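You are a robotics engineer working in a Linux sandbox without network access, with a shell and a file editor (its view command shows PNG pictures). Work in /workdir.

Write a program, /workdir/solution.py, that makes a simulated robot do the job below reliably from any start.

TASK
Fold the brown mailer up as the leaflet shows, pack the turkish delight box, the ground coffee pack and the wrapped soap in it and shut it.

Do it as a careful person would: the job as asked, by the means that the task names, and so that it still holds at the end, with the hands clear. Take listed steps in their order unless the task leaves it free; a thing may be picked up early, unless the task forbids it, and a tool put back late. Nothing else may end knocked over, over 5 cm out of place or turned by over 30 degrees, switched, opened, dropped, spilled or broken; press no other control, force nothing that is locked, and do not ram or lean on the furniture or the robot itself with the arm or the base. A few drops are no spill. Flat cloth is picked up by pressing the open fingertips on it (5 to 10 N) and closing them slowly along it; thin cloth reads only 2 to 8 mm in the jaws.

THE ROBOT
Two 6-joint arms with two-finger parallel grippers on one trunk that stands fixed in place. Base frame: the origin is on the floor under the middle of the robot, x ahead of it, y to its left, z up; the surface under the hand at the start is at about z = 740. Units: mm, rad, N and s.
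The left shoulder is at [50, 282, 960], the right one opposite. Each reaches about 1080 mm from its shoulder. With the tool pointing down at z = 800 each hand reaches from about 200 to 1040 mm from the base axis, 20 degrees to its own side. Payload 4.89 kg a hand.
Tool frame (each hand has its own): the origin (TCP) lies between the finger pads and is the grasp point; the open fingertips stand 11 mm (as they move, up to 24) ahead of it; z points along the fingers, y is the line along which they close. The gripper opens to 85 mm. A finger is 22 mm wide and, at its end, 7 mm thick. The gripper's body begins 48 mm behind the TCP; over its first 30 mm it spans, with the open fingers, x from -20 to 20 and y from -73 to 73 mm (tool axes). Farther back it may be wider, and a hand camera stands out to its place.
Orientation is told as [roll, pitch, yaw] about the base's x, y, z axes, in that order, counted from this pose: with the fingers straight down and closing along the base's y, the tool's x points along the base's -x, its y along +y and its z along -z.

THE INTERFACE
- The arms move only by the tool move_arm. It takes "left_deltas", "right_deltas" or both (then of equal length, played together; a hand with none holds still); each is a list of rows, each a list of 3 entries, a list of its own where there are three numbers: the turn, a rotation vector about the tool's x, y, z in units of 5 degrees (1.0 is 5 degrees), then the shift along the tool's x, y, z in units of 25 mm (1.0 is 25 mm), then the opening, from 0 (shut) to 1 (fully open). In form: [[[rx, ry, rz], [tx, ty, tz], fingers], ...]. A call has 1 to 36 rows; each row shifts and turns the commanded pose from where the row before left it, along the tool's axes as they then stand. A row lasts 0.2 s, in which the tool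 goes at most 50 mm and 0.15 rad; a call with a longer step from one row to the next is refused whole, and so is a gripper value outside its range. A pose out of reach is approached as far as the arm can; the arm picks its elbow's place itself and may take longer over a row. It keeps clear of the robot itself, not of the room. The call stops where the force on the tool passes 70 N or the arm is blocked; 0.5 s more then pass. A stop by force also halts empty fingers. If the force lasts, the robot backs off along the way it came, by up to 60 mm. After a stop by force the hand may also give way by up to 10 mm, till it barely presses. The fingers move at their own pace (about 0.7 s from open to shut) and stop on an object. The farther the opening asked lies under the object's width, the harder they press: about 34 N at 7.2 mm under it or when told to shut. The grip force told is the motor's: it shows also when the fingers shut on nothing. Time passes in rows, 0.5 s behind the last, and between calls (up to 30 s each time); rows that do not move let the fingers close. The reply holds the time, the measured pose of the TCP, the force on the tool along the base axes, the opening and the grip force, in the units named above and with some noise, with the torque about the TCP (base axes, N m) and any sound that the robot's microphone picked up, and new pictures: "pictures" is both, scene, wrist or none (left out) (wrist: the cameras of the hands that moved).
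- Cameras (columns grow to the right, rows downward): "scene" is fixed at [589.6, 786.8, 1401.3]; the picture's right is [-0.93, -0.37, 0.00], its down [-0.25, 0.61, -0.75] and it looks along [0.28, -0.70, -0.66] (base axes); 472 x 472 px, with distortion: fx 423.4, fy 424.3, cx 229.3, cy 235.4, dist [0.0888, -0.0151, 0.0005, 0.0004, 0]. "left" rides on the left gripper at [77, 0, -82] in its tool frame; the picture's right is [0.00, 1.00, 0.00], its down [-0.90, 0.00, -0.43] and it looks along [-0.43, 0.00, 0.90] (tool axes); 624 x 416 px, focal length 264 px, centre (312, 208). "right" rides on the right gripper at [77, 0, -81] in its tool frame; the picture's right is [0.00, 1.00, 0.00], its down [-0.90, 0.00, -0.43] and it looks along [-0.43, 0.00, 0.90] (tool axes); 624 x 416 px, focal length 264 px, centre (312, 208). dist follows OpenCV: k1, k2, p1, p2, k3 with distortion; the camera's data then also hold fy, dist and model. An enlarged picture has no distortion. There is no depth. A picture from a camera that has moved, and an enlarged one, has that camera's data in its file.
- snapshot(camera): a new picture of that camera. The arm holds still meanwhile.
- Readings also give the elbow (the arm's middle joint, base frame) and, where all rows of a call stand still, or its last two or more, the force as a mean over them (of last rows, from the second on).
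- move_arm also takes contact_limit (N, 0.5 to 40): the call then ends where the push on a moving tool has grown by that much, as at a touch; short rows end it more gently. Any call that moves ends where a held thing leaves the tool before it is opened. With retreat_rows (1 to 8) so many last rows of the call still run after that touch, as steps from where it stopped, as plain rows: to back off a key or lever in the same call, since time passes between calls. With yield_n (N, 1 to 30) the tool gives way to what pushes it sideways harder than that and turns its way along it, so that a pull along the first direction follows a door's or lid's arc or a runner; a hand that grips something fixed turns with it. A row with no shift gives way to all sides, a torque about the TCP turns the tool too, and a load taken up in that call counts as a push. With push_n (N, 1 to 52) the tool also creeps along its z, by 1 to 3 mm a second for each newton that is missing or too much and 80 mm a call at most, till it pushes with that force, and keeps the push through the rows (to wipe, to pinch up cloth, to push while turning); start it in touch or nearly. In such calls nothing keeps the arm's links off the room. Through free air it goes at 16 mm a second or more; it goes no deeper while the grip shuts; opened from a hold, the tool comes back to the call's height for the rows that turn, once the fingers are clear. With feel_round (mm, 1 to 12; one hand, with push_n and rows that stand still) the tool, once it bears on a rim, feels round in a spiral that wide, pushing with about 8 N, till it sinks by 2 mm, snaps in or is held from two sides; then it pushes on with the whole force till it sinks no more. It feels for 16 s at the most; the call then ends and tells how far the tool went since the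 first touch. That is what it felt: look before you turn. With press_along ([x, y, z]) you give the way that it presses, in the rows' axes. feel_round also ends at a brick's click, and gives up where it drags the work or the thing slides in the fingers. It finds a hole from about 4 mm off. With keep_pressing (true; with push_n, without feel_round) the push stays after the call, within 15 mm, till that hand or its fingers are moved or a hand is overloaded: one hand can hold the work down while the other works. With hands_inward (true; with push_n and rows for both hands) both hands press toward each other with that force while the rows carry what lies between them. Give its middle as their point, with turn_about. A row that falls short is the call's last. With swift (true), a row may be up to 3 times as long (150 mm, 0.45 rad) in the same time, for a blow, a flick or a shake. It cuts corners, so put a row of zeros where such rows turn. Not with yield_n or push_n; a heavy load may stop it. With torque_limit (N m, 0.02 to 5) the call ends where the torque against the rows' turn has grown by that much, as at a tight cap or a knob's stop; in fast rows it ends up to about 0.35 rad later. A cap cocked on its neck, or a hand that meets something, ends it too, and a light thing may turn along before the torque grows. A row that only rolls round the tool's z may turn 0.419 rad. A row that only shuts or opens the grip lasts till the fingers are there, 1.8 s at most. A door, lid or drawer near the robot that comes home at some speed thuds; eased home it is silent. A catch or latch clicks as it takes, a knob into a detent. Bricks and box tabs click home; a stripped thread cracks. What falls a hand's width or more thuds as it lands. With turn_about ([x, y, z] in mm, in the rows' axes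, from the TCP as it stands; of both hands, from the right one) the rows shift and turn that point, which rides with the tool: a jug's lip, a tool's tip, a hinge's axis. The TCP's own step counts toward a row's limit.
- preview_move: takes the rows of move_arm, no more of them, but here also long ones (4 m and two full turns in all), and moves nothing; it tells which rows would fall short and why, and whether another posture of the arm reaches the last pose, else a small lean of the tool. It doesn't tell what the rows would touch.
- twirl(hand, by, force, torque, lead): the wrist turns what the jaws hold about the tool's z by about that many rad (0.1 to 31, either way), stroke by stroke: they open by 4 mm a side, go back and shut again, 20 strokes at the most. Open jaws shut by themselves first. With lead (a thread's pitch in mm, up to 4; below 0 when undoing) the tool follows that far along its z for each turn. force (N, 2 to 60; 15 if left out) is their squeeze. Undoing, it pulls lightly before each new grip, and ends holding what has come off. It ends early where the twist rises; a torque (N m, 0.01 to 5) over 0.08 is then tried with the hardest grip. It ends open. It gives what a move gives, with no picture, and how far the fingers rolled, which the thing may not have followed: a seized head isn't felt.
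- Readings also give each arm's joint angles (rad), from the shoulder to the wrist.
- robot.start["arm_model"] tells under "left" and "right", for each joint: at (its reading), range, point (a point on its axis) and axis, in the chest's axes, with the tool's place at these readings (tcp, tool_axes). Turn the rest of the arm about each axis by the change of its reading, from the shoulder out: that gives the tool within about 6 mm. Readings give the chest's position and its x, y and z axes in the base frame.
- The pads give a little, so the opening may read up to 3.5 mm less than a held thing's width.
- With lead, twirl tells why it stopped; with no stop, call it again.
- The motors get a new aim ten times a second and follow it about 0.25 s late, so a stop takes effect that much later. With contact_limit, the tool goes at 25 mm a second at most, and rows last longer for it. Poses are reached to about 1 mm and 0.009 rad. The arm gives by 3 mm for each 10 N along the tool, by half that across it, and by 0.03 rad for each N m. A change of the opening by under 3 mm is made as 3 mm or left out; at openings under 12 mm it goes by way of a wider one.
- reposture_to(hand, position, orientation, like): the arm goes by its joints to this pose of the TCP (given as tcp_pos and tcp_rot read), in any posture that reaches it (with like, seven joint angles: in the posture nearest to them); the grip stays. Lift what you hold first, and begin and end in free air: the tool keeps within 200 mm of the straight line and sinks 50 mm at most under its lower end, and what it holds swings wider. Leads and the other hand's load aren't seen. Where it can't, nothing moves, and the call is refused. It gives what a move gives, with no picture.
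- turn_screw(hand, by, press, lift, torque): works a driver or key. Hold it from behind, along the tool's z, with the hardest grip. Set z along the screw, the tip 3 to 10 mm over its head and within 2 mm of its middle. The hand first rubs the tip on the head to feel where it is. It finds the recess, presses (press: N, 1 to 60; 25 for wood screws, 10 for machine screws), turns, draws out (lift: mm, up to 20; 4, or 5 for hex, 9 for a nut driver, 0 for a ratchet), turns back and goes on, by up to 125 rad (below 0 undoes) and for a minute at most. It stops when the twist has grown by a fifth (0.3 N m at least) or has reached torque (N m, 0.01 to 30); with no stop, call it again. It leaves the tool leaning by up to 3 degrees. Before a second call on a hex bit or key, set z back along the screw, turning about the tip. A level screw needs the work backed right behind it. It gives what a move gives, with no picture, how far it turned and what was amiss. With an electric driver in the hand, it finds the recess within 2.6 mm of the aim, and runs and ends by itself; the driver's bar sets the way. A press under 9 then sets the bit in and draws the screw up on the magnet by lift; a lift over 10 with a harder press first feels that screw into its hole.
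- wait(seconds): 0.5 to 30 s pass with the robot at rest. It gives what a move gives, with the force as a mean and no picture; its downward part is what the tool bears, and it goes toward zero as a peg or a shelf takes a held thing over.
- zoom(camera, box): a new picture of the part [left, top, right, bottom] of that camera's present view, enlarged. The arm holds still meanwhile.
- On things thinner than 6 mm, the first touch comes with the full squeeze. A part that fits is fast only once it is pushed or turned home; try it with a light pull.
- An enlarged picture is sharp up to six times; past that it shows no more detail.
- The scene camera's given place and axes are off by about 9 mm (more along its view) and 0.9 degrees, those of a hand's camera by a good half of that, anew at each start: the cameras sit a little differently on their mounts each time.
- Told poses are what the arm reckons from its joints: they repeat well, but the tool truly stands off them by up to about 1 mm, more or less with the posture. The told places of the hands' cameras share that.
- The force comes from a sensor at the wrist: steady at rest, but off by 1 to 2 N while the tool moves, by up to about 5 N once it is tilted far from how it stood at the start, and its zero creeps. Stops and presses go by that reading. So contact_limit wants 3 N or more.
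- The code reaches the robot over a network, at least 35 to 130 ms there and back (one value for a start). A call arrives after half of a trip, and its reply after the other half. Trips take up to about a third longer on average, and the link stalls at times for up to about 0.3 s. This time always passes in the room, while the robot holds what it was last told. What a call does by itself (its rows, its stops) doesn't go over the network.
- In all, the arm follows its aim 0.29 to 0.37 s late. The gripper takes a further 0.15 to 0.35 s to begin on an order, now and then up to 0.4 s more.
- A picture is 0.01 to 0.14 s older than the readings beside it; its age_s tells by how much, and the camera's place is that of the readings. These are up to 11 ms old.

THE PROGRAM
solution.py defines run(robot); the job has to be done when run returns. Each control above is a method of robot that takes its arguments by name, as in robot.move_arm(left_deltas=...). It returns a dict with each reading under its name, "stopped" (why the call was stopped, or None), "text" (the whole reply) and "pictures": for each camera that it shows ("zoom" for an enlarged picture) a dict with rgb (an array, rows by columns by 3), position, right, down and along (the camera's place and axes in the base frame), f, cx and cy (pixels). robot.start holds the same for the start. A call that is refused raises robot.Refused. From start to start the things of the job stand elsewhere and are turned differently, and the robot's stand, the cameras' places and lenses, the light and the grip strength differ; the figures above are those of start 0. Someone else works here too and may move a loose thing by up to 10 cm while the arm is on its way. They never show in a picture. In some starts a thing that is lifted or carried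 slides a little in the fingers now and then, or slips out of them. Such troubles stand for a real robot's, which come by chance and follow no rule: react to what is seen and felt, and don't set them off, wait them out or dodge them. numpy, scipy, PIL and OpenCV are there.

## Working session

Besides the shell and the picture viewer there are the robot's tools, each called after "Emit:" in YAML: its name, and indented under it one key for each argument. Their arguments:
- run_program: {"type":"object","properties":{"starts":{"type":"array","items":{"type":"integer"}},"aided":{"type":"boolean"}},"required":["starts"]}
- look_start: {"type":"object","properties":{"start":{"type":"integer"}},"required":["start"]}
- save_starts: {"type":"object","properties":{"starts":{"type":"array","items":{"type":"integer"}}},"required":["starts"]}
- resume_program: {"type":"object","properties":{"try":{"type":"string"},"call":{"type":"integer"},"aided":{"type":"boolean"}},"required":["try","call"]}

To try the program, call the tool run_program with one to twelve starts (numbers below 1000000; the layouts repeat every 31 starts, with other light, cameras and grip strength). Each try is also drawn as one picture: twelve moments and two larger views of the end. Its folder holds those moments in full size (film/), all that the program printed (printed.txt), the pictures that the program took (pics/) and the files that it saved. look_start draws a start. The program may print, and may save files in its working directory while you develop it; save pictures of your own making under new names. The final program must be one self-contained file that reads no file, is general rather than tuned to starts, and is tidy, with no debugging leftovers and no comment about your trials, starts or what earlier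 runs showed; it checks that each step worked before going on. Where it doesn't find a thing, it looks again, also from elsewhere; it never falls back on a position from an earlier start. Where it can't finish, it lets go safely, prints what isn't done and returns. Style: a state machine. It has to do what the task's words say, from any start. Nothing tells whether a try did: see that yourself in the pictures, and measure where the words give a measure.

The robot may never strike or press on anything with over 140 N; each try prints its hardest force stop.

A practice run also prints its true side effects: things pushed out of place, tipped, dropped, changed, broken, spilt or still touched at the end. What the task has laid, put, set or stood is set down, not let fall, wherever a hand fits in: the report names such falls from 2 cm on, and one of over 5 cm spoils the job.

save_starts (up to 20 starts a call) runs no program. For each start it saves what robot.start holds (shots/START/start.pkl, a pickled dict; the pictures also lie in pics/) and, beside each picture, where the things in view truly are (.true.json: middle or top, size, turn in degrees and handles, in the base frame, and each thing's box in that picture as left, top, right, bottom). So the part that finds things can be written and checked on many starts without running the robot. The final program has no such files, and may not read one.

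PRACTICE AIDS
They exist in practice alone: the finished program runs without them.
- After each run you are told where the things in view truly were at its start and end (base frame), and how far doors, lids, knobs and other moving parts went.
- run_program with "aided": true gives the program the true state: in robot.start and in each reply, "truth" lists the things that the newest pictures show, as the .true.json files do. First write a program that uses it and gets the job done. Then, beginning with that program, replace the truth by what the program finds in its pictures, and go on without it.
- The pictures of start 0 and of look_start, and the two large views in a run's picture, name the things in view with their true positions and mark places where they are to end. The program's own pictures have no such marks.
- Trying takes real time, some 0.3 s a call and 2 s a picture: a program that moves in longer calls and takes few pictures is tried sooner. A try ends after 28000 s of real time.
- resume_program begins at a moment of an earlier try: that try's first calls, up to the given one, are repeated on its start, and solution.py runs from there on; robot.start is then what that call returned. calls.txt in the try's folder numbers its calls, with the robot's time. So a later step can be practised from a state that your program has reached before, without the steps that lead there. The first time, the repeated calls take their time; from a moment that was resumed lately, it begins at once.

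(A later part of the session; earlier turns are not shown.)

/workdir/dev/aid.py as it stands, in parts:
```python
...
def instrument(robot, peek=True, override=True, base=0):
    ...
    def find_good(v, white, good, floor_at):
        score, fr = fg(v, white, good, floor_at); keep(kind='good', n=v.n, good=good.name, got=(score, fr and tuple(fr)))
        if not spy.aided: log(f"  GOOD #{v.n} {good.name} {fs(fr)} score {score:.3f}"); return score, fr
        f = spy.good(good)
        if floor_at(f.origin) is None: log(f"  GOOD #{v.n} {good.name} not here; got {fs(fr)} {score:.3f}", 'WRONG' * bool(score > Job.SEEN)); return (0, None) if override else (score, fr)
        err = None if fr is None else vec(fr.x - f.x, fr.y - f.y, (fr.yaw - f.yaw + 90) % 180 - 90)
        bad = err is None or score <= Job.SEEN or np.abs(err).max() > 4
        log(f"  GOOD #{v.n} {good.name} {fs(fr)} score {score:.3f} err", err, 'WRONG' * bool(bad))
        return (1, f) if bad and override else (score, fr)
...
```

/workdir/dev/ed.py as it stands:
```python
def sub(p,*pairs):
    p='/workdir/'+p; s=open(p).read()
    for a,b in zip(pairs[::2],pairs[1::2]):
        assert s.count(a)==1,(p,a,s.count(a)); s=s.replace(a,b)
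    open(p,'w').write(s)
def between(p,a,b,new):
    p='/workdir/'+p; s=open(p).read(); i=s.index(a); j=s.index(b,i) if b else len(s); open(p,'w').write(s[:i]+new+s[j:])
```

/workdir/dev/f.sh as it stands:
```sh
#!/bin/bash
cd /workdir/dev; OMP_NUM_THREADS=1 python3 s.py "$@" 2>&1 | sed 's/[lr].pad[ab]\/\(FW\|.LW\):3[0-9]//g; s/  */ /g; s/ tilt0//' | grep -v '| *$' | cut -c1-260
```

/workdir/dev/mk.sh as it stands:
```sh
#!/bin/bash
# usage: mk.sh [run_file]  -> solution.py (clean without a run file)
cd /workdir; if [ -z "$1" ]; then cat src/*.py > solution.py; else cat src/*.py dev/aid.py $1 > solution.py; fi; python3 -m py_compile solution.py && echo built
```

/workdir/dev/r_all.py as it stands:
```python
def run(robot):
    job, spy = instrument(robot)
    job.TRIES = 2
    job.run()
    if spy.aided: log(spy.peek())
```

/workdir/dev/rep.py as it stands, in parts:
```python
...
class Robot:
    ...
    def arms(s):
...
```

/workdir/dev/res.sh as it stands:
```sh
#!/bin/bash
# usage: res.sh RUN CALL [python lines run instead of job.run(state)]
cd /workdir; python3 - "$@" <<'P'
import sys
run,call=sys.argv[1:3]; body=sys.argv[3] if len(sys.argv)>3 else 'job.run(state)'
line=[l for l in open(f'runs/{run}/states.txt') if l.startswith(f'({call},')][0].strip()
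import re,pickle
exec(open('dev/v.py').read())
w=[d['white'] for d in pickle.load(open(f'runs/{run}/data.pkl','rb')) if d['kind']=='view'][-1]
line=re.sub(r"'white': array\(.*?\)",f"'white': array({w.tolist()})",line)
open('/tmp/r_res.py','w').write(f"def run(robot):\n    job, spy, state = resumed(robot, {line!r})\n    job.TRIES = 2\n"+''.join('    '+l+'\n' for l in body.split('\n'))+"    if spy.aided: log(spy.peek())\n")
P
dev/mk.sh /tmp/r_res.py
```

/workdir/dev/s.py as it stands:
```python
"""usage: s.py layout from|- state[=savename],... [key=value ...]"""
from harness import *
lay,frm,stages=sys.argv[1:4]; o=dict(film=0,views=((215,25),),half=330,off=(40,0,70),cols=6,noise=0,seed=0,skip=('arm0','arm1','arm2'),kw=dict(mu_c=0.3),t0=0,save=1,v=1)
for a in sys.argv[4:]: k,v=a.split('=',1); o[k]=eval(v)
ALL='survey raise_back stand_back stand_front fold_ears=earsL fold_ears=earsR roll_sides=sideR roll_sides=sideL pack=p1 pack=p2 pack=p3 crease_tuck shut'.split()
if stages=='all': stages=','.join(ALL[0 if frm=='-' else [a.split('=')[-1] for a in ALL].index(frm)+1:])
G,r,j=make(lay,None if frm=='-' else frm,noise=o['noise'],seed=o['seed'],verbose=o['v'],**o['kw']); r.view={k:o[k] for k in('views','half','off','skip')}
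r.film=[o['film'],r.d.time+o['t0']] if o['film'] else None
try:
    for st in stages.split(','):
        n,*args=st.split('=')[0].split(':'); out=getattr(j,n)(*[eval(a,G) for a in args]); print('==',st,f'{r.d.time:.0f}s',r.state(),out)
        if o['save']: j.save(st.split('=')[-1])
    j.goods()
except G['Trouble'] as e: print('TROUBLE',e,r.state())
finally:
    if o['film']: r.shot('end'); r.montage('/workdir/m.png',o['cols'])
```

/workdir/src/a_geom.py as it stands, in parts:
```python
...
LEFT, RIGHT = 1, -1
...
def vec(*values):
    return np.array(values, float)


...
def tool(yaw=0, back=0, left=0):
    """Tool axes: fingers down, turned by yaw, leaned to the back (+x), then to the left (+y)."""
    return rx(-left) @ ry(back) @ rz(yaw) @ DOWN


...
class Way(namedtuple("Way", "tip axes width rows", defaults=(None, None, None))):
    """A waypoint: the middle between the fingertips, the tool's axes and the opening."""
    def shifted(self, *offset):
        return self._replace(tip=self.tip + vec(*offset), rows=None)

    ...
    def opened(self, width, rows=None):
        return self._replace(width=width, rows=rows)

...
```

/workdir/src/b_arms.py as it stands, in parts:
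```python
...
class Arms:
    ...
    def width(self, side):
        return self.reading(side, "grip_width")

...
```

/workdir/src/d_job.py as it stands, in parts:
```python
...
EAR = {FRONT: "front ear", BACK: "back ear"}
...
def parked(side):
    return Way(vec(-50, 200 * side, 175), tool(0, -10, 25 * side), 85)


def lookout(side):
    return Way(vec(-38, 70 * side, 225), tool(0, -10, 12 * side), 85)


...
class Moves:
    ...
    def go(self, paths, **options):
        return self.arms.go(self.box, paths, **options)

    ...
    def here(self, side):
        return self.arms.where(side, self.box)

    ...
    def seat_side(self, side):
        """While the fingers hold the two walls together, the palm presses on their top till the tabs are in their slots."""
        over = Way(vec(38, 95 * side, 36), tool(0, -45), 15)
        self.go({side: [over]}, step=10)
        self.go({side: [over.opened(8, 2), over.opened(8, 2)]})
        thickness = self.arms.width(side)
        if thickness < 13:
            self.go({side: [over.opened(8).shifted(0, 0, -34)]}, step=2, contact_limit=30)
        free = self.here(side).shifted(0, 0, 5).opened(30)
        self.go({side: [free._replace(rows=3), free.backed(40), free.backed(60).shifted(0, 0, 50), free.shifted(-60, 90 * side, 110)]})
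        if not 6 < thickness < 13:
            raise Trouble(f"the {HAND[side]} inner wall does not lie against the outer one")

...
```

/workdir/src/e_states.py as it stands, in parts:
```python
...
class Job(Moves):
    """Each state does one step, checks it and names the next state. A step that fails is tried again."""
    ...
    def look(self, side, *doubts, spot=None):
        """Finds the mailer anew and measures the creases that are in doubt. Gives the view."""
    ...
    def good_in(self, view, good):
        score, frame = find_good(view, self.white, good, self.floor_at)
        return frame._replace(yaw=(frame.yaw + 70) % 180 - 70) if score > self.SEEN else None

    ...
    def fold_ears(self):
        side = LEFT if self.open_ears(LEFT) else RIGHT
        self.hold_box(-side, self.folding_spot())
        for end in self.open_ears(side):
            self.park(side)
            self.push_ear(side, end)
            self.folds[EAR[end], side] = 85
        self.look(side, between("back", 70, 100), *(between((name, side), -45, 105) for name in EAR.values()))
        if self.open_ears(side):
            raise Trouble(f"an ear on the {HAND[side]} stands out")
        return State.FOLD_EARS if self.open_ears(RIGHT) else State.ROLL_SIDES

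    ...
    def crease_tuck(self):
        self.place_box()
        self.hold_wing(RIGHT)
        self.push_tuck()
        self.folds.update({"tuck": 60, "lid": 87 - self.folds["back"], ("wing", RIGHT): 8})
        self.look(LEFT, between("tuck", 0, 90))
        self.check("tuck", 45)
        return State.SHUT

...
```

```bash
cd /workdir; cat > /tmp/p.py <<'E'
exec(open('/workdir/dev/ed.py').read())
sub('src/e_states.py','''% 180 - 70) if score > self.SEEN else None''','''% 180 - 70) if score > self.SURE else None''',
'''        self.look(side, between("back", 70, 100), *(between((name, side), -45, 105) for name in EAR.values()))
''','''        ears = (between((name, side), -45, -21) + between((name, side), 21, 105) for name in EAR.values())
        self.look(side, between("back", 70, 100), *ears, spot=parked(side))
''','''        self.look(LEFT, between("tuck", 0, 90))
''','''        self.look(LEFT, between("tuck", 0, 90), spot=lookout(LEFT).shifted(70, 20, 80))
''')
between('src/d_job.py','''        over = Way(vec(38, 95 * side, 36)''','''        free = self.here(side).shifted(0, 0, 5)''','''        over = Way(vec(38, 95 * side, 29), tool(0, -45), 15)
        for _ in range(3):
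            self.go({side: [over]}, step=10)
            self.go({side: [over.opened(0, 1), over.opened(0, 3)]})
            thickness = self.arms.width(side)
            if thickness < 14:
                self.go({side: [over.opened(8, 2), over.opened(8).shifted(0, 0, -27)]}, step=2, contact_limit=30)
            if "click" in self.arms.heard:
                break
''')
sub('src/d_job.py','''        if not 6 < thickness < 13:''','''        if not 6 < thickness < 14:''')
sub('dev/aid.py',"score <= Job.SEEN or np.abs(err)","score <= Job.SURE or np.abs(err)")
E
python3 /tmp/p.py; grep -E "^==" runs/023_start7/log.txt runs/023_start8/log.txt runs/023_start15/log.txt | grep -E "roll|ears|pack"; dev/res.sh 023_start7 169 'for _ in range(2): job.roll_sides()'
```

```text
runs/023_start7/log.txt:== fold_ears at call 107 t151
runs/023_start7/log.txt:== fold_ears at call 138 t0
runs/023_start7/log.txt:== roll_sides at call 170 t0
runs/023_start7/log.txt:== roll_sides at call 198 t269
runs/023_start8/log.txt:== fold_ears at call 113 t147
runs/023_start8/log.txt:== fold_ears at call 144 t0
runs/023_start8/log.txt:== roll_sides at call 176 t0
runs/023_start8/log.txt:== roll_sides at call 206 t264
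runs/023_start8/log.txt:== roll_sides at call 242 t0
runs/023_start8/log.txt:== pack at call 283 t0
runs/023_start8/log.txt:== pack at call 321 t0
runs/023_start8/log.txt:== pack at call 354 t0
runs/023_start15/log.txt:== fold_ears at call 107 t153
runs/023_start15/log.txt:== fold_ears at call 138 t0
runs/023_start15/log.txt:== roll_sides at call 170 t0
runs/023_start15/log.txt:== roll_sides at call 200 t278
runs/023_start15/log.txt:== roll_sides at call 240 t0
runs/023_start15/log.txt:== pack at call 279 t0
runs/023_start15/log.txt:== pack at call 317 t0
runs/023_start15/log.txt:== pack at call 350 t0
builtTraceback (most recent call last):
  File "<stdin>", line 3, in <module>
IndexError: list index out of range
```

```bash
cd /workdir; sed -i 's/job, spy = instrument(robot)$/job, spy = instrument(robot, override=False)/; s/job.TRIES = 2/job.TRIES = 3/' dev/r_all.py; cat dev/r_all.py; dev/f.sh far - all 2>&1 | tail -5; dev/mk.sh dev/r_all.py
```

```text
def run(robot):
    job, spy = instrument(robot, override=False)
    job.TRIES = 3
    job.run()
    if spy.aided: log(spy.peek())
320.9 press_lid:268 | l.pada/BW:3 l.padb/BW:2 r.padb/LID:8 r.pada/TF:4
322.5 press_lid:268 | l.pada/BW:1 l.padb/BW:2 r.padb/LID:6 r.pada/TF:4
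324.8 press_lid:268 | l.padb/BW:1 r.padb/LID:9
== shut 332s (728.2,218.6,-0.0) th6.8 FW=86 BW=92 LID=90 TF=89 LFE=90 LBE=90 LOW=90 LWT=89 LIW=91 LLW=88 RFE=90 RBE=90 ROW=90 RWT=88 RIW=92 RLW=88 State.DONE
delight[ 3. 49.9 12.5] -173 coffee[ 27.6 -29. 11.5] -83 soap[-21.3 -28. 11.5] -83
built
```

Emit:
run_program:
  starts: [7,8,15,11,12,13,14,16,17,18]
  aided: true

```text
start 7: the program ran to its end; ended at 501 s after 403 calls; force stops 0; side effects: none; picture: runs/024_start7/film.png
truly, at the start (base frame, mm): brown mailer middle [746.0, 204.0, 741.0], turned -58.0 degrees; turkish delight box middle [714.0, -243.0, 755.0], turned 9.0 degrees; brown mailer inside top [749.0, 206.0, 743.0], turned -58.0 degrees; ground coffee pack middle [797.0, -163.0, 754.0], turned 9.0 degrees; wrapped soap middle [689.0, -120.0, 754.0], turned 9.0 degrees; cream goods tray middle [748.0, -176.0, 747.0], turned 9.0 degrees; brown mailer left front ear middle [603.0, 259.0, 741.0], turned to -0.0 degrees (shut 90.0, open 0.0); brown mailer front wall middle [667.0, 155.0, 741.0], turned to 0.0 degrees (shut 90.0, open 0.0); brown mailer left outer wall middle [677.0, 314.0, 741.0], turned to 0.0 degrees (shut 90.0, open 0.0); brown mailer left wall top middle [658.0, 344.0, 741.0], turned to 0.0 degrees (shut 90.0, open 0.0); brown mailer left inner wall middle [640.0, 373.0, 741.0], turned to 0.0 degrees (shut 90.0, open 0.0); brown mailer right front ear middle [733.0, 52.0, 741.0], turned to -0.0 degrees (shut 90.0, open 0.0); brown mailer left back ear middle [758.0, 356.0, 741.0], turned to 0.0 degrees (shut 90.0, open 0.0); brown mailer back wall middle [825.0, 254.0, 741.0], turned to -0.0 degrees (shut 90.0, open 0.0); brown mailer right outer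 wall middle [815.0, 94.0, 741.0], turned to 0.0 degrees (shut 90.0, open 0.0); orange napkin middle [1019.0, -367.0, 758.0], its own corners [[1027.0, -348.0, 741.0], [1121.0, -393.0, 741.0], [931.0, -357.0, 780.0], [883.0, -353.0, 741.0]], 22% lying open
truly, at the end (base frame, mm): brown mailer right wall top middle [651.0, 46.0, 804.0], turned to 90.5 degrees (shut 90.0, open 0.0); brown mailer left wall top middle [655.0, 237.0, 805.0], turned to 86.9 degrees (shut 90.0, open 0.0); brown mailer right outer wall middle [651.0, 43.0, 773.0], turned to 89.6 degrees (shut 90.0, open 0.0); brown mailer left outer wall middle [655.0, 240.0, 773.0], turned to 89.6 degrees (shut 90.0, open 0.0); brown mailer right lid wing middle [651.0, 54.0, 779.0], turned to 89.0 degrees (shut 90.0, open 0.0); brown mailer left lid wing middle [655.0, 229.0, 779.0], turned to 89.0 degrees (shut 90.0, open 0.0); brown mailer right inner wall middle [651.0, 50.0, 773.0], turned to 88.9 degrees (shut 90.0, open 0.0); brown mailer left inner wall middle [655.0, 233.0, 774.0], turned to 92.4 degrees (shut 90.0, open 0.0); brown mailer lid middle [653.0, 141.0, 802.0], turned to 90.7 degrees (shut 90.0, open 0.0); brown mailer front wall middle [591.0, 143.0, 773.0], turned to 89.1 degrees (shut 90.0, open 0.0); brown mailer tuck flap middle [594.0, 142.0, 772.0], turned to 88.9 degrees (shut 90.0, open 0.0); cream goods tray middle [748.0, -176.0, 747.0], turned 9.0 degrees; brown mailer back wall middle [714.0, 140.0, 773.0], turned to 91.2 degrees (shut 90.0, open 0.0)
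truly, parts that move: brown mailer left front ear turns from 90 (shut) to 0 (open) degrees: -0 at the start, -76.1 to 158.7 on the way, 89.5 at the end; brown mailer front wall turns from 90 (shut) to 0 (open) degrees: 0 at the start, -0.2 to 162.1 on the way, 89.1 at the end; brown mailer left outer wall turns from 90 (shut) to 0 (open) degrees: 0 at the start, -1.8 to 90.2 on the way, 89.6 at the end; brown mailer left wall top turns from 90 (shut) to 0 (open) degrees: 0 at the start, -0.7 to 99.2 on the way, 86.9 at the end; brown mailer left inner wall turns from 90 (shut) to 0 (open) degrees: 0 at the start, 0 to 109.8 on the way, 92.4 at the end; brown mailer right front ear turns from 90 (shut) to 0 (open) degrees: -0 at the start, -76.1 to 164.2 on the way, 89.5 at the end; brown mailer left back ear turns from 90 (shut) to 0 (open) degrees: 0 at the start, -76.6 to 161.3 on the way, 89.5 at the end; brown mailer back wall turns from 90 (shut) to 0 (open) degrees: -0 at the start, -0 to 162.2 on the way, 91.2 at the end
The mailer is folded, packed and shut.

start 8: the program ran to its end; ended at 482 s after 409 calls; force stops 0; side effects: none; picture: runs/024_start8/film.png
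truly, at the start (base frame, mm): brown mailer middle [780.0, 209.0, 741.0], turned -68.0 degrees; turkish delight box middle [710.0, -120.0, 755.0], turned -90.0 degrees; brown mailer inside top [784.0, 211.0, 743.0], turned -68.0 degrees; ground coffee pack middle [775.0, -215.0, 754.0], turned -90.0 degrees; wrapped soap middle [835.0, -115.0, 754.0], turned -90.0 degrees; brown mailer left inner wall middle [706.0, 394.0, 741.0], turned to 0.0 degrees (shut 90.0, open 0.0); brown mailer left wall top middle [718.0, 362.0, 741.0], turned to 0.0 degrees (shut 90.0, open 0.0); brown mailer left outer wall middle [731.0, 330.0, 741.0], turned to 0.0 degrees (shut 90.0, open 0.0); brown mailer left front ear middle [649.0, 288.0, 741.0], turned to -0.0 degrees (shut 90.0, open 0.0); brown mailer left back ear middle [819.0, 357.0, 741.0], turned to 0.0 degrees (shut 90.0, open 0.0); brown mailer front wall middle [694.0, 175.0, 741.0], turned to 0.0 degrees (shut 90.0, open 0.0); brown mailer back wall middle [866.0, 244.0, 741.0], turned to -0.0 degrees (shut 90.0, open 0.0); brown mailer left lid wing middle [911.0, 381.0, 741.0], turned to 0.0 degrees (shut 90.0, open 0.0); cream goods tray middle [770.0, -165.0, 747.0], turned -90.0 degrees; brown mailer lid middle [951.0, 278.0, 741.0], turned to -0.0 degrees (shut 90.0, open 0.0); brown mailer right front ear middle [740.0, 61.0, 741.0], turned to -0.0 degrees (shut 90.0, open 0.0)
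truly, at the end (base frame, mm): brown mailer middle [649.0, 135.0, 741.0], turned -93.0 degrees; brown mailer right wall top middle [644.0, 40.0, 805.0], turned to 85.0 degrees (shut 90.0, open 0.0); brown mailer left wall top middle [653.0, 230.0, 805.0], turned to 85.7 degrees (shut 90.0, open 0.0); brown mailer right outer wall middle [644.0, 37.0, 773.0], turned to 89.6 degrees (shut 90.0, open 0.0); brown mailer left outer wall middle [654.0, 234.0, 773.0], turned to 89.6 degrees (shut 90.0, open 0.0); brown mailer right lid wing middle [644.0, 48.0, 779.0], turned to 89.0 degrees (shut 90.0, open 0.0); brown mailer right inner wall middle [644.0, 44.0, 774.0], turned to 94.4 degrees (shut 90.0, open 0.0); brown mailer left lid wing middle [653.0, 223.0, 779.0], turned to 89.0 degrees (shut 90.0, open 0.0); brown mailer left inner wall middle [653.0, 227.0, 774.0], turned to 93.7 degrees (shut 90.0, open 0.0); brown mailer lid middle [649.0, 135.0, 802.0], turned to 91.0 degrees (shut 90.0, open 0.0); brown mailer front wall middle [587.0, 139.0, 773.0], turned to 89.2 degrees (shut 90.0, open 0.0); brown mailer tuck flap middle [590.0, 138.0, 772.0], turned to 88.6 degrees (shut 90.0, open 0.0); cream goods tray middle [770.0, -165.0, 747.0], turned -90.0 degrees; brown mailer back wall middle [709.0, 132.0, 773.0], turned to 91.2 degrees (shut 90.0, open 0.0)
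truly, parts that move: brown mailer left inner wall turns from 90 (shut) to 0 (open) degrees: 0 at the start, 0 to 106.1 on the way, 93.7 at the end; brown mailer left wall top turns from 90 (shut) to 0 (open) degrees: 0 at the start, -0.8 to 99 on the way, 85.7 at the end; brown mailer left outer wall turns from 90 (shut) to 0 (open) degrees: 0 at the start, -0.7 to 90.4 on the way, 89.6 at the end; brown mailer left front ear turns from 90 (shut) to 0 (open) degrees: -0 at the start, -75.9 to 162.9 on the way, 89.5 at the end; brown mailer left back ear turns from 90 (shut) to 0 (open) degrees: 0 at the start, -76.8 to 157.7 on the way, 89.5 at the end; brown mailer front wall turns from 90 (shut) to 0 (open) degrees: 0 at the start, -0.3 to 162.2 on the way, 89.2 at the end; brown mailer back wall turns from 90 (shut) to 0 (open) degrees: -0 at the start, -0 to 162.2 on the way, 91.2 at the end; brown mailer left lid wing turns from 90 (shut) to 0 (open) degrees: 0 at the start, -1.5 to 95.8 on the way, 89 at the end
The mailer is folded, packed and shut.

start 15: the program ran to its end; ended at 531 s after 424 calls; force stops 0; side effects: none; picture: runs/024_start15/film.png
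truly, at the start (base frame, mm): brown mailer middle [751.0, 225.0, 741.0], turned -54.0 degrees; turkish delight box middle [710.0, -120.0, 755.0], turned -90.0 degrees; brown mailer inside top [754.0, 228.0, 743.0], turned -54.0 degrees; ground coffee pack middle [775.0, -215.0, 754.0], turned -90.0 degrees; wrapped soap middle [835.0, -115.0, 754.0], turned -90.0 degrees; brown mailer left front ear middle [605.0, 271.0, 741.0], turned to -0.0 degrees (shut 90.0, open 0.0); brown mailer left wall top middle [655.0, 359.0, 741.0], turned to 0.0 degrees (shut 90.0, open 0.0); brown mailer left inner wall middle [635.0, 387.0, 741.0], turned to 0.0 degrees (shut 90.0, open 0.0); brown mailer left outer wall middle [675.0, 331.0, 741.0], turned to 0.0 degrees (shut 90.0, open 0.0); brown mailer front wall middle [676.0, 171.0, 741.0], turned to 0.0 degrees (shut 90.0, open 0.0); cream goods tray middle [770.0, -165.0, 747.0], turned -90.0 degrees; brown mailer left back ear middle [754.0, 378.0, 741.0], turned to 0.0 degrees (shut 90.0, open 0.0); brown mailer back wall middle [827.0, 280.0, 741.0], turned to -0.0 degrees (shut 90.0, open 0.0); brown mailer right front ear middle [748.0, 73.0, 741.0], turned to -0.0 degrees (shut 90.0, open 0.0)
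truly, at the end (base frame, mm): brown mailer left wall top middle [645.0, 228.0, 805.0], turned to 84.9 degrees (shut 90.0, open 0.0); brown mailer right wall top middle [646.0, 37.0, 804.0], turned to 90.4 degrees (shut 90.0, open 0.0); brown mailer right outer wall middle [646.0, 34.0, 773.0], turned to 89.6 degrees (shut 90.0, open 0.0); brown mailer left outer wall middle [645.0, 231.0, 773.0], turned to 89.6 degrees (shut 90.0, open 0.0); brown mailer right lid wing middle [646.0, 45.0, 779.0], turned to 89.0 degrees (shut 90.0, open 0.0); brown mailer left lid wing middle [646.0, 220.0, 779.0], turned to 89.0 degrees (shut 90.0, open 0.0); brown mailer left inner wall middle [645.0, 224.0, 774.0], turned to 94.4 degrees (shut 90.0, open 0.0); brown mailer right inner wall middle [646.0, 41.0, 773.0], turned to 88.9 degrees (shut 90.0, open 0.0); brown mailer lid middle [646.0, 133.0, 802.0], turned to 90.9 degrees (shut 90.0, open 0.0); brown mailer front wall middle [584.0, 133.0, 773.0], turned to 89.2 degrees (shut 90.0, open 0.0); brown mailer tuck flap middle [587.0, 133.0, 772.0], turned to 88.7 degrees (shut 90.0, open 0.0); cream goods tray middle [770.0, -165.0, 747.0], turned -90.0 degrees; brown mailer back wall middle [706.0, 133.0, 773.0], turned to 91.2 degrees (shut 90.0, open 0.0)
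truly, parts that move: brown mailer left front ear turns from 90 (shut) to 0 (open) degrees: -0 at the start, -76.1 to 163.9 on the way, 89.5 at the end; brown mailer left wall top turns from 90 (shut) to 0 (open) degrees: 0 at the start, -0.8 to 99.4 on the way, 84.9 at the end; brown mailer left inner wall turns from 90 (shut) to 0 (open) degrees: 0 at the start, 0 to 109.7 on the way, 94.4 at the end; brown mailer left outer wall turns from 90 (shut) to 0 (open) degrees: 0 at the start, -0.1 to 90.4 on the way, 89.6 at the end; brown mailer front wall turns from 90 (shut) to 0 (open) degrees: 0 at the start, -0.6 to 162.2 on the way, 89.2 at the end; brown mailer left back ear turns from 90 (shut) to 0 (open) degrees: 0 at the start, -77 to 159.5 on the way, 89.5 at the end; brown mailer back wall turns from 90 (shut) to 0 (open) degrees: -0 at the start, -0.1 to 162.2 on the way, 91.2 at the end; brown mailer right front ear turns from 90 (shut) to 0 (open) degrees: -0 at the start, -76.1 to 164.2 on the way, 89.5 at the end
Trouble in packing the goods: the right hand missed the turkish delight box
The mailer is folded, packed and shut.

start 11: the program ran to its end; ended at 487 s after 405 calls; force stops 0; side effects: none; picture: runs/024_start11/film.png
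truly, at the start (base frame, mm): brown mailer middle [735.0, 217.0, 741.0], turned -97.0 degrees; turkish delight box middle [710.0, -170.0, 755.0], turned -90.0 degrees; brown mailer inside top [739.0, 216.0, 743.0], turned -97.0 degrees; ground coffee pack middle [775.0, -265.0, 754.0], turned -90.0 degrees; wrapped soap middle [835.0, -165.0, 754.0], turned -90.0 degrees; cream goods tray middle [770.0, -215.0, 747.0], turned -90.0 degrees; brown mailer front wall middle [643.0, 228.0, 741.0], turned to 0.0 degrees (shut 90.0, open 0.0); brown mailer left front ear middle [659.0, 349.0, 741.0], turned to -0.0 degrees (shut 90.0, open 0.0); brown mailer left outer wall middle [751.0, 346.0, 741.0], turned to 0.0 degrees (shut 90.0, open 0.0); brown mailer left wall top middle [755.0, 380.0, 741.0], turned to 0.0 degrees (shut 90.0, open 0.0); brown mailer right inner wall middle [711.0, 19.0, 741.0], turned to 0.0 degrees (shut 90.0, open 0.0); brown mailer right front ear middle [629.0, 107.0, 741.0], turned to -0.0 degrees (shut 90.0, open 0.0); brown mailer back wall middle [828.0, 205.0, 741.0], turned to -0.0 degrees (shut 90.0, open 0.0); brown mailer left inner wall middle [759.0, 414.0, 741.0], turned to 0.0 degrees (shut 90.0, open 0.0); brown mailer left back ear middle [841.0, 327.0, 741.0], turned to 0.0 degrees (shut 90.0, open 0.0); brown mailer right outer wall middle [719.0, 88.0, 741.0], turned to 0.0 degrees (shut 90.0, open 0.0)
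truly, at the end (base frame, mm): brown mailer right wall top middle [645.0, 30.0, 805.0], turned to 84.2 degrees (shut 90.0, open 0.0); brown mailer left wall top middle [652.0, 221.0, 805.0], turned to 80.8 degrees (shut 90.0, open 0.0); brown mailer right outer wall middle [645.0, 27.0, 773.0], turned to 89.6 degrees (shut 90.0, open 0.0); brown mailer right lid wing middle [646.0, 38.0, 779.0], turned to 89.0 degrees (shut 90.0, open 0.0); brown mailer left outer wall middle [652.0, 224.0, 773.0], turned to 89.6 degrees (shut 90.0, open 0.0); brown mailer right inner wall middle [645.0, 34.0, 774.0], turned to 95.1 degrees (shut 90.0, open 0.0); brown mailer left lid wing middle [652.0, 213.0, 779.0], turned to 89.0 degrees (shut 90.0, open 0.0); brown mailer left inner wall middle [652.0, 217.0, 775.0], turned to 98.5 degrees (shut 90.0, open 0.0); brown mailer lid middle [649.0, 126.0, 803.0], turned to 90.6 degrees (shut 90.0, open 0.0); brown mailer front wall middle [587.0, 128.0, 773.0], turned to 89.2 degrees (shut 90.0, open 0.0); brown mailer tuck flap middle [590.0, 128.0, 773.0], turned to 89.0 degrees (shut 90.0, open 0.0); brown mailer back wall middle [710.0, 123.0, 773.0], turned to 91.2 degrees (shut 90.0, open 0.0); cream goods tray middle [770.0, -215.0, 747.0], turned -90.0 degrees
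truly, parts that move: brown mailer front wall turns from 90 (shut) to 0 (open) degrees: 0 at the start, -0.5 to 162.3 on the way, 89.2 at the end; brown mailer left front ear turns from 90 (shut) to 0 (open) degrees: -0 at the start, -76.6 to 161.2 on the way, 89.6 at the end; brown mailer left outer wall turns from 90 (shut) to 0 (open) degrees: 0 at the start, -0.3 to 90.4 on the way, 89.6 at the end; brown mailer left wall top turns from 90 (shut) to 0 (open) degrees: 0 at the start, -0.8 to 99.4 on the way, 80.8 at the end; brown mailer right inner wall turns from 90 (shut) to 0 (open) degrees: 0 at the start, -0.1 to 108.9 on the way, 95.1 at the end; brown mailer right front ear turns from 90 (shut) to 0 (open) degrees: -0 at the start, -76.6 to 165.2 on the way, 89.5 at the end; brown mailer back wall turns from 90 (shut) to 0 (open) degrees: -0 at the start, -0 to 162 on the way, 91.2 at the end; brown mailer left inner wall turns from 90 (shut) to 0 (open) degrees: 0 at the start, 0 to 109.8 on the way, 98.5 at the end
The mailer is folded, packed and shut.

start 12: the program ran to its end; ended at 110 s after 76 calls; force stops 0; side effects: none; picture: runs/024_start12/film.png
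truly, at the start (base frame, mm): brown mailer middle [792.0, 238.0, 741.0], turned -90.0 degrees; turkish delight box middle [710.0, -120.0, 755.0], turned -90.0 degrees; brown mailer inside top [796.0, 238.0, 743.0], turned -90.0 degrees; ground coffee pack middle [775.0, -215.0, 754.0], turned -90.0 degrees; wrapped soap middle [835.0, -115.0, 754.0], turned -90.0 degrees; cream goods tray middle [770.0, -165.0, 747.0], turned -90.0 degrees; brown mailer left front ear middle [701.0, 361.0, 741.0], turned to -0.0 degrees (shut 90.0, open 0.0); brown mailer front wall middle [699.0, 239.0, 741.0], turned to 0.0 degrees (shut 90.0, open 0.0); brown mailer left outer wall middle [793.0, 368.0, 741.0], turned to 0.0 degrees (shut 90.0, open 0.0); brown mailer left wall top middle [793.0, 403.0, 741.0], turned to 0.0 degrees (shut 90.0, open 0.0); brown mailer left inner wall middle [793.0, 437.0, 741.0], turned to 0.0 degrees (shut 90.0, open 0.0); orange napkin middle [1019.0, -367.0, 758.0], its own corners [[1028.0, -348.0, 741.0], [1121.0, -392.0, 741.0], [931.0, -357.0, 780.0], [883.0, -353.0, 741.0]], 22% lying open; brown mailer left back ear middle [884.0, 360.0, 741.0], turned to 0.0 degrees (shut 90.0, open 0.0); brown mailer right front ear middle [699.0, 116.0, 741.0], turned to -0.0 degrees (shut 90.0, open 0.0); brown mailer back wall middle [885.0, 238.0, 741.0], turned to -0.0 degrees (shut 90.0, open 0.0); brown mailer right outer wall middle [791.0, 108.0, 741.0], turned to 0.0 degrees (shut 90.0, open 0.0)
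truly, at the end (base frame, mm): brown mailer middle [701.0, 236.0, 741.0], turned -92.0 degrees; turkish delight box middle [710.0, -120.0, 755.0], turned -90.0 degrees; brown mailer inside top [705.0, 235.0, 743.0], turned -92.0 degrees; ground coffee pack middle [775.0, -215.0, 754.0], turned -90.0 degrees; wrapped soap middle [835.0, -115.0, 754.0], turned -90.0 degrees; brown mailer right inner wall middle [694.0, 37.0, 742.0], turned to -0.0 degrees (shut 90.0, open 0.0); brown mailer left inner wall middle [709.0, 435.0, 742.0], turned to -0.0 degrees (shut 90.0, open 0.0); brown mailer left wall top middle [707.0, 400.0, 742.0], turned to -0.0 degrees (shut 90.0, open 0.0); brown mailer right wall top middle [695.0, 71.0, 742.0], turned to 0.0 degrees (shut 90.0, open 0.0); brown mailer left outer wall middle [706.0, 366.0, 742.0], turned to 0.2 degrees (shut 90.0, open 0.0); brown mailer right front ear middle [605.0, 117.0, 742.0], turned to 0.3 degrees (shut 90.0, open 0.0); brown mailer left front ear middle [614.0, 361.0, 742.0], turned to 0.4 degrees (shut 90.0, open 0.0); brown mailer right outer wall middle [696.0, 106.0, 742.0], turned to 0.0 degrees (shut 90.0, open 0.0); brown mailer left back ear middle [797.0, 355.0, 742.0], turned to 0.5 degrees (shut 90.0, open 0.0); brown mailer right back ear middle [788.0, 110.0, 742.0], turned to 0.3 degrees (shut 90.0, open 0.0); brown mailer front wall middle [609.0, 239.0, 742.0], turned to 0.3 degrees (shut 90.0, open 0.0)
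truly, parts that move: brown mailer left front ear turns from 90 (shut) to 0 (open) degrees: -0 at the start, -0 to 0.4 on the way, 0.4 at the end; brown mailer front wall turns from 90 (shut) to 0 (open) degrees: 0 at the start, 0 to 0.3 on the way, 0.3 at the end; brown mailer left outer wall turns from 90 (shut) to 0 (open) degrees: 0 at the start, 0 to 0.2 on the way, 0.2 at the end; brown mailer left wall top turns from 90 (shut) to 0 (open) degrees: 0 at the start, 0 to 0 on the way, -0 at the end; brown mailer left inner wall turns from 90 (shut) to 0 (open) degrees: 0 at the start, 0 to 0 on the way, -0 at the end; brown mailer left back ear turns from 90 (shut) to 0 (open) degrees: 0 at the start, 0 to 0.5 on the way, 0.5 at the end; brown mailer right front ear turns from 90 (shut) to 0 (open) degrees: -0 at the start, -0 to 0.3 on the way, 0.3 at the end; brown mailer back wall turns from 90 (shut) to 0 (open) degrees: -0 at the start, -0 to -0 on the way, 0 at the end
Trouble in creasing the back wall: the fingers met something on their way to the blank
Trouble in creasing the back wall: the fingers met something on their way to the blank
Trouble in creasing the back wall: the fingers met something on their way to the blank
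Not done: creasing the back wall; standing the back wall up; standing the front wall up; folding the ears in; rolling the side walls over the ears; packing the goods; creasing the tuck flap; shutting the lid

start 13: the program ran to its end; ended at 478 s after 403 calls; force stops 0; side effects: none; picture: runs/024_start13/film.png
truly, at the start (base frame, mm): brown mailer middle [710.0, 238.0, 741.0], turned -68.0 degrees; turkish delight box middle [710.0, -120.0, 755.0], turned -90.0 degrees; brown mailer inside top [713.0, 240.0, 743.0], turned -68.0 degrees; ground coffee pack middle [775.0, -215.0, 754.0], turned -90.0 degrees; wrapped soap middle [835.0, -115.0, 754.0], turned -90.0 degrees; brown mailer left outer wall middle [662.0, 359.0, 741.0], turned to 0.0 degrees (shut 90.0, open 0.0); brown mailer left wall top middle [649.0, 391.0, 741.0], turned to 0.0 degrees (shut 90.0, open 0.0); brown mailer left front ear middle [579.0, 318.0, 741.0], turned to -0.0 degrees (shut 90.0, open 0.0); brown mailer left inner wall middle [637.0, 423.0, 741.0], turned to 0.0 degrees (shut 90.0, open 0.0); brown mailer left back ear middle [750.0, 386.0, 741.0], turned to 0.0 degrees (shut 90.0, open 0.0); cream goods tray middle [770.0, -165.0, 747.0], turned -90.0 degrees; brown mailer front wall middle [623.0, 204.0, 741.0], turned to 0.0 degrees (shut 90.0, open 0.0); brown mailer back wall middle [796.0, 272.0, 741.0], turned to -0.0 degrees (shut 90.0, open 0.0); brown mailer left lid wing middle [842.0, 409.0, 741.0], turned to 0.0 degrees (shut 90.0, open 0.0); brown mailer lid middle [881.0, 306.0, 741.0], turned to -0.0 degrees (shut 90.0, open 0.0); brown mailer right outer wall middle [757.0, 117.0, 741.0], turned to 0.0 degrees (shut 90.0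, open 0.0)
truly, at the end (base frame, mm): brown mailer right wall top middle [644.0, 38.0, 805.0], turned to 80.6 degrees (shut 90.0, open 0.0); brown mailer left wall top middle [650.0, 228.0, 805.0], turned to 80.6 degrees (shut 90.0, open 0.0); brown mailer right outer wall middle [644.0, 35.0, 773.0], turned to 89.6 degrees (shut 90.0, open 0.0); brown mailer right lid wing middle [645.0, 46.0, 779.0], turned to 89.0 degrees (shut 90.0, open 0.0); brown mailer left outer wall middle [650.0, 231.0, 773.0], turned to 89.6 degrees (shut 90.0, open 0.0); brown mailer right inner wall middle [644.0, 42.0, 775.0], turned to 98.7 degrees (shut 90.0, open 0.0); brown mailer left lid wing middle [650.0, 220.0, 779.0], turned to 89.0 degrees (shut 90.0, open 0.0); brown mailer left inner wall middle [650.0, 224.0, 775.0], turned to 98.6 degrees (shut 90.0, open 0.0); brown mailer lid middle [647.0, 133.0, 802.0], turned to 91.0 degrees (shut 90.0, open 0.0); brown mailer front wall middle [585.0, 135.0, 773.0], turned to 89.2 degrees (shut 90.0, open 0.0); brown mailer tuck flap middle [588.0, 135.0, 772.0], turned to 88.6 degrees (shut 90.0, open 0.0); cream goods tray middle [770.0, -165.0, 747.0], turned -90.0 degrees; brown mailer back wall middle [708.0, 131.0, 773.0], turned to 91.2 degrees (shut 90.0, open 0.0)
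truly, parts that move: brown mailer left outer wall turns from 90 (shut) to 0 (open) degrees: 0 at the start, -1 to 90.2 on the way, 89.6 at the end; brown mailer left wall top turns from 90 (shut) to 0 (open) degrees: 0 at the start, -0.8 to 98.7 on the way, 80.6 at the end; brown mailer left front ear turns from 90 (shut) to 0 (open) degrees: -0 at the start, -76.2 to 160.8 on the way, 89.6 at the end; brown mailer left inner wall turns from 90 (shut) to 0 (open) degrees: 0 at the start, 0 to 109.8 on the way, 98.6 at the end; brown mailer left back ear turns from 90 (shut) to 0 (open) degrees: 0 at the start, -76.9 to 158.9 on the way, 89.5 at the end; brown mailer front wall turns from 90 (shut) to 0 (open) degrees: 0 at the start, -0.6 to 162.3 on the way, 89.2 at the end; brown mailer back wall turns from 90 (shut) to 0 (open) degrees: -0 at the start, -0 to 162.3 on the way, 91.2 at the end; brown mailer left lid wing turns from 90 (shut) to 0 (open) degrees: 0 at the start, -2.6 to 95.7 on the way, 89 at the end
The mailer is folded, packed and shut.

start 14: the program ran to its end; ended at 503 s after 403 calls; force stops 0; side effects: none; picture: runs/024_start14/film.png
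truly, at the start (base frame, mm): brown mailer middle [770.0, 300.0, 741.0], turned -91.0 degrees; turkish delight box middle [710.0, -120.0, 755.0], turned -90.0 degrees; brown mailer inside top [774.0, 300.0, 743.0], turned -91.0 degrees; ground coffee pack middle [775.0, -215.0, 754.0], turned -90.0 degrees; wrapped soap middle [835.0, -115.0, 754.0], turned -90.0 degrees; brown mailer front wall middle [677.0, 303.0, 741.0], turned to 0.0 degrees (shut 90.0, open 0.0); brown mailer right front ear middle [676.0, 180.0, 741.0], turned to -0.0 degrees (shut 90.0, open 0.0); brown mailer left front ear middle [681.0, 425.0, 741.0], turned to -0.0 degrees (shut 90.0, open 0.0); brown mailer right outer wall middle [767.0, 170.0, 741.0], turned to 0.0 degrees (shut 90.0, open 0.0); brown mailer left outer wall middle [773.0, 430.0, 741.0], turned to 0.0 degrees (shut 90.0, open 0.0); brown mailer right wall top middle [766.0, 135.0, 741.0], turned to 0.0 degrees (shut 90.0, open 0.0); brown mailer left wall top middle [774.0, 465.0, 741.0], turned to 0.0 degrees (shut 90.0, open 0.0); brown mailer back wall middle [863.0, 298.0, 741.0], turned to -0.0 degrees (shut 90.0, open 0.0); brown mailer right inner wall middle [765.0, 101.0, 741.0], turned to 0.0 degrees (shut 90.0, open 0.0); brown mailer left inner wall middle [775.0, 499.0, 741.0], turned to 0.0 degrees (shut 90.0, open 0.0); cream goods tray middle [770.0, -165.0, 747.0], turned -90.0 degrees
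truly, at the end (base frame, mm): brown mailer right wall top middle [646.0, 44.0, 805.0], turned to 80.4 degrees (shut 90.0, open 0.0); brown mailer left wall top middle [651.0, 235.0, 805.0], turned to 84.7 degrees (shut 90.0, open 0.0); brown mailer right outer wall middle [646.0, 41.0, 773.0], turned to 89.6 degrees (shut 90.0, open 0.0); brown mailer right lid wing middle [645.0, 52.0, 780.0], turned to 89.0 degrees (shut 90.0, open 0.0); brown mailer left outer wall middle [651.0, 238.0, 773.0], turned to 89.6 degrees (shut 90.0, open 0.0); brown mailer left lid wing middle [650.0, 227.0, 780.0], turned to 89.0 degrees (shut 90.0, open 0.0); brown mailer right inner wall middle [646.0, 48.0, 775.0], turned to 98.8 degrees (shut 90.0, open 0.0); brown mailer left inner wall middle [651.0, 231.0, 774.0], turned to 94.7 degrees (shut 90.0, open 0.0); brown mailer lid middle [649.0, 139.0, 804.0], turned to 89.4 degrees (shut 90.0, open 0.0); brown mailer tuck flap middle [589.0, 141.0, 775.0], turned to 90.2 degrees (shut 90.0, open 0.0); brown mailer front wall middle [586.0, 141.0, 773.0], turned to 89.1 degrees (shut 90.0, open 0.0); cream goods tray middle [770.0, -165.0, 747.0], turned -90.0 degrees; brown mailer back wall middle [709.0, 138.0, 773.0], turned to 91.2 degrees (shut 90.0, open 0.0)
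truly, parts that move: brown mailer front wall turns from 90 (shut) to 0 (open) degrees: 0 at the start, -0.4 to 162.1 on the way, 89.1 at the end; brown mailer right front ear turns from 90 (shut) to 0 (open) degrees: -0 at the start, -75.9 to 165.6 on the way, 89.6 at the end; brown mailer left front ear turns from 90 (shut) to 0 (open) degrees: -0 at the start, -75.9 to 162.3 on the way, 89.5 at the end; brown mailer right outer wall turns from 90 (shut) to 0 (open) degrees: 0 at the start, 0 to 90.4 on the way, 89.6 at the end; brown mailer left outer wall turns from 90 (shut) to 0 (open) degrees: 0 at the start, -0.9 to 90 on the way, 89.6 at the end; brown mailer right wall top turns from 90 (shut) to 0 (open) degrees: 0 at the start, 0 to 99.4 on the way, 80.4 at the end; brown mailer left wall top turns from 90 (shut) to 0 (open) degrees: 0 at the start, -0.8 to 98.8 on the way, 84.7 at the end; brown mailer back wall turns from 90 (shut) to 0 (open) degrees: -0 at the start, -0 to 162.5 on the way, 91.2 at the end
The mailer is folded, packed and shut.

start 16: the program ran to its end; ended at 113 s after 76 calls; force stops 0; side effects: none; picture: runs/024_start16/film.png
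truly, at the start (base frame, mm): brown mailer middle [772.0, 211.0, 741.0], turned -98.0 degrees; turkish delight box middle [710.0, -120.0, 755.0], turned -90.0 degrees; brown mailer inside top [776.0, 211.0, 743.0], turned -98.0 degrees; ground coffee pack middle [775.0, -215.0, 754.0], turned -90.0 degrees; wrapped soap middle [835.0, -115.0, 754.0], turned -90.0 degrees; brown mailer left front ear middle [698.0, 345.0, 741.0], turned to -0.0 degrees (shut 90.0, open 0.0); brown mailer front wall middle [680.0, 224.0, 741.0], turned to 0.0 degrees (shut 90.0, open 0.0); brown mailer left outer wall middle [790.0, 340.0, 741.0], turned to 0.0 degrees (shut 90.0, open 0.0); brown mailer left wall top middle [794.0, 375.0, 741.0], turned to 0.0 degrees (shut 90.0, open 0.0); brown mailer left inner wall middle [799.0, 409.0, 741.0], turned to 0.0 degrees (shut 90.0, open 0.0); cream goods tray middle [770.0, -165.0, 747.0], turned -90.0 degrees; brown mailer right front ear middle [664.0, 103.0, 741.0], turned to -0.0 degrees (shut 90.0, open 0.0); brown mailer left back ear middle [879.0, 320.0, 741.0], turned to 0.0 degrees (shut 90.0, open 0.0); brown mailer back wall middle [864.0, 199.0, 741.0], turned to -0.0 degrees (shut 90.0, open 0.0); brown mailer right inner wall middle [744.0, 14.0, 741.0], turned to 0.0 degrees (shut 90.0, open 0.0); brown mailer right outer wall middle [754.0, 83.0, 741.0], turned to 0.0 degrees (shut 90.0, open 0.0)
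truly, at the end (base frame, mm): brown mailer middle [698.0, 226.0, 741.0], turned -95.0 degrees; turkish delight box middle [710.0, -120.0, 755.0], turned -90.0 degrees; brown mailer inside top [702.0, 226.0, 743.0], turned -95.0 degrees; ground coffee pack middle [775.0, -215.0, 754.0], turned -90.0 degrees; wrapped soap middle [835.0, -115.0, 754.0], turned -90.0 degrees; brown mailer left inner wall middle [717.0, 425.0, 742.0], turned to -0.0 degrees (shut 90.0, open 0.0); brown mailer right inner wall middle [679.0, 28.0, 742.0], turned to -0.0 degrees (shut 90.0, open 0.0); brown mailer left wall top middle [713.0, 391.0, 742.0], turned to -0.1 degrees (shut 90.0, open 0.0); brown mailer right wall top middle [682.0, 62.0, 742.0], turned to -0.0 degrees (shut 90.0, open 0.0); brown mailer left outer wall middle [710.0, 356.0, 742.0], turned to 0.1 degrees (shut 90.0, open 0.0); brown mailer right front ear middle [595.0, 113.0, 742.0], turned to 0.4 degrees (shut 90.0, open 0.0); brown mailer left front ear middle [618.0, 357.0, 742.0], turned to 0.3 degrees (shut 90.0, open 0.0); brown mailer right outer wall middle [686.0, 97.0, 742.0], turned to 0.1 degrees (shut 90.0, open 0.0); brown mailer left back ear middle [801.0, 340.0, 742.0], turned to 0.3 degrees (shut 90.0, open 0.0); brown mailer right back ear middle [778.0, 96.0, 742.0], turned to 0.4 degrees (shut 90.0, open 0.0); brown mailer front wall middle [606.0, 235.0, 742.0], turned to 0.3 degrees (shut 90.0, open 0.0)
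truly, parts that move: brown mailer left front ear turns from 90 (shut) to 0 (open) degrees: -0 at the start, -0 to 0.3 on the way, 0.3 at the end; brown mailer front wall turns from 90 (shut) to 0 (open) degrees: 0 at the start, 0 to 0.3 on the way, 0.3 at the end; brown mailer left outer wall turns from 90 (shut) to 0 (open) degrees: 0 at the start, 0 to 0.1 on the way, 0.1 at the end; brown mailer left wall top turns from 90 (shut) to 0 (open) degrees: 0 at the start, -0.1 to 0 on the way, -0.1 at the end; brown mailer left inner wall turns from 90 (shut) to 0 (open) degrees: 0 at the start, 0 to 0 on the way, -0 at the end; brown mailer right front ear turns from 90 (shut) to 0 (open) degrees: -0 at the start, -0 to 0.4 on the way, 0.4 at the end; brown mailer left back ear turns from 90 (shut) to 0 (open) degrees: 0 at the start, 0 to 0.3 on the way, 0.3 at the end; brown mailer back wall turns from 90 (shut) to 0 (open) degrees: -0 at the start, -0 to -0 on the way, 0 at the end
Trouble in creasing the back wall: the fingers met something on their way to the blank
Trouble in creasing the back wall: the fingers met something on their way to the blank
Trouble in creasing the back wall: the fingers met something on their way to the blank
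Not done: creasing the back wall; standing the back wall up; standing the front wall up; folding the ears in; rolling the side walls over the ears; packing the goods; creasing the tuck flap; shutting the lid

start 17: the program ran to its end; ended at 113 s after 76 calls; force stops 0; side effects: none; picture: runs/024_start17/film.png
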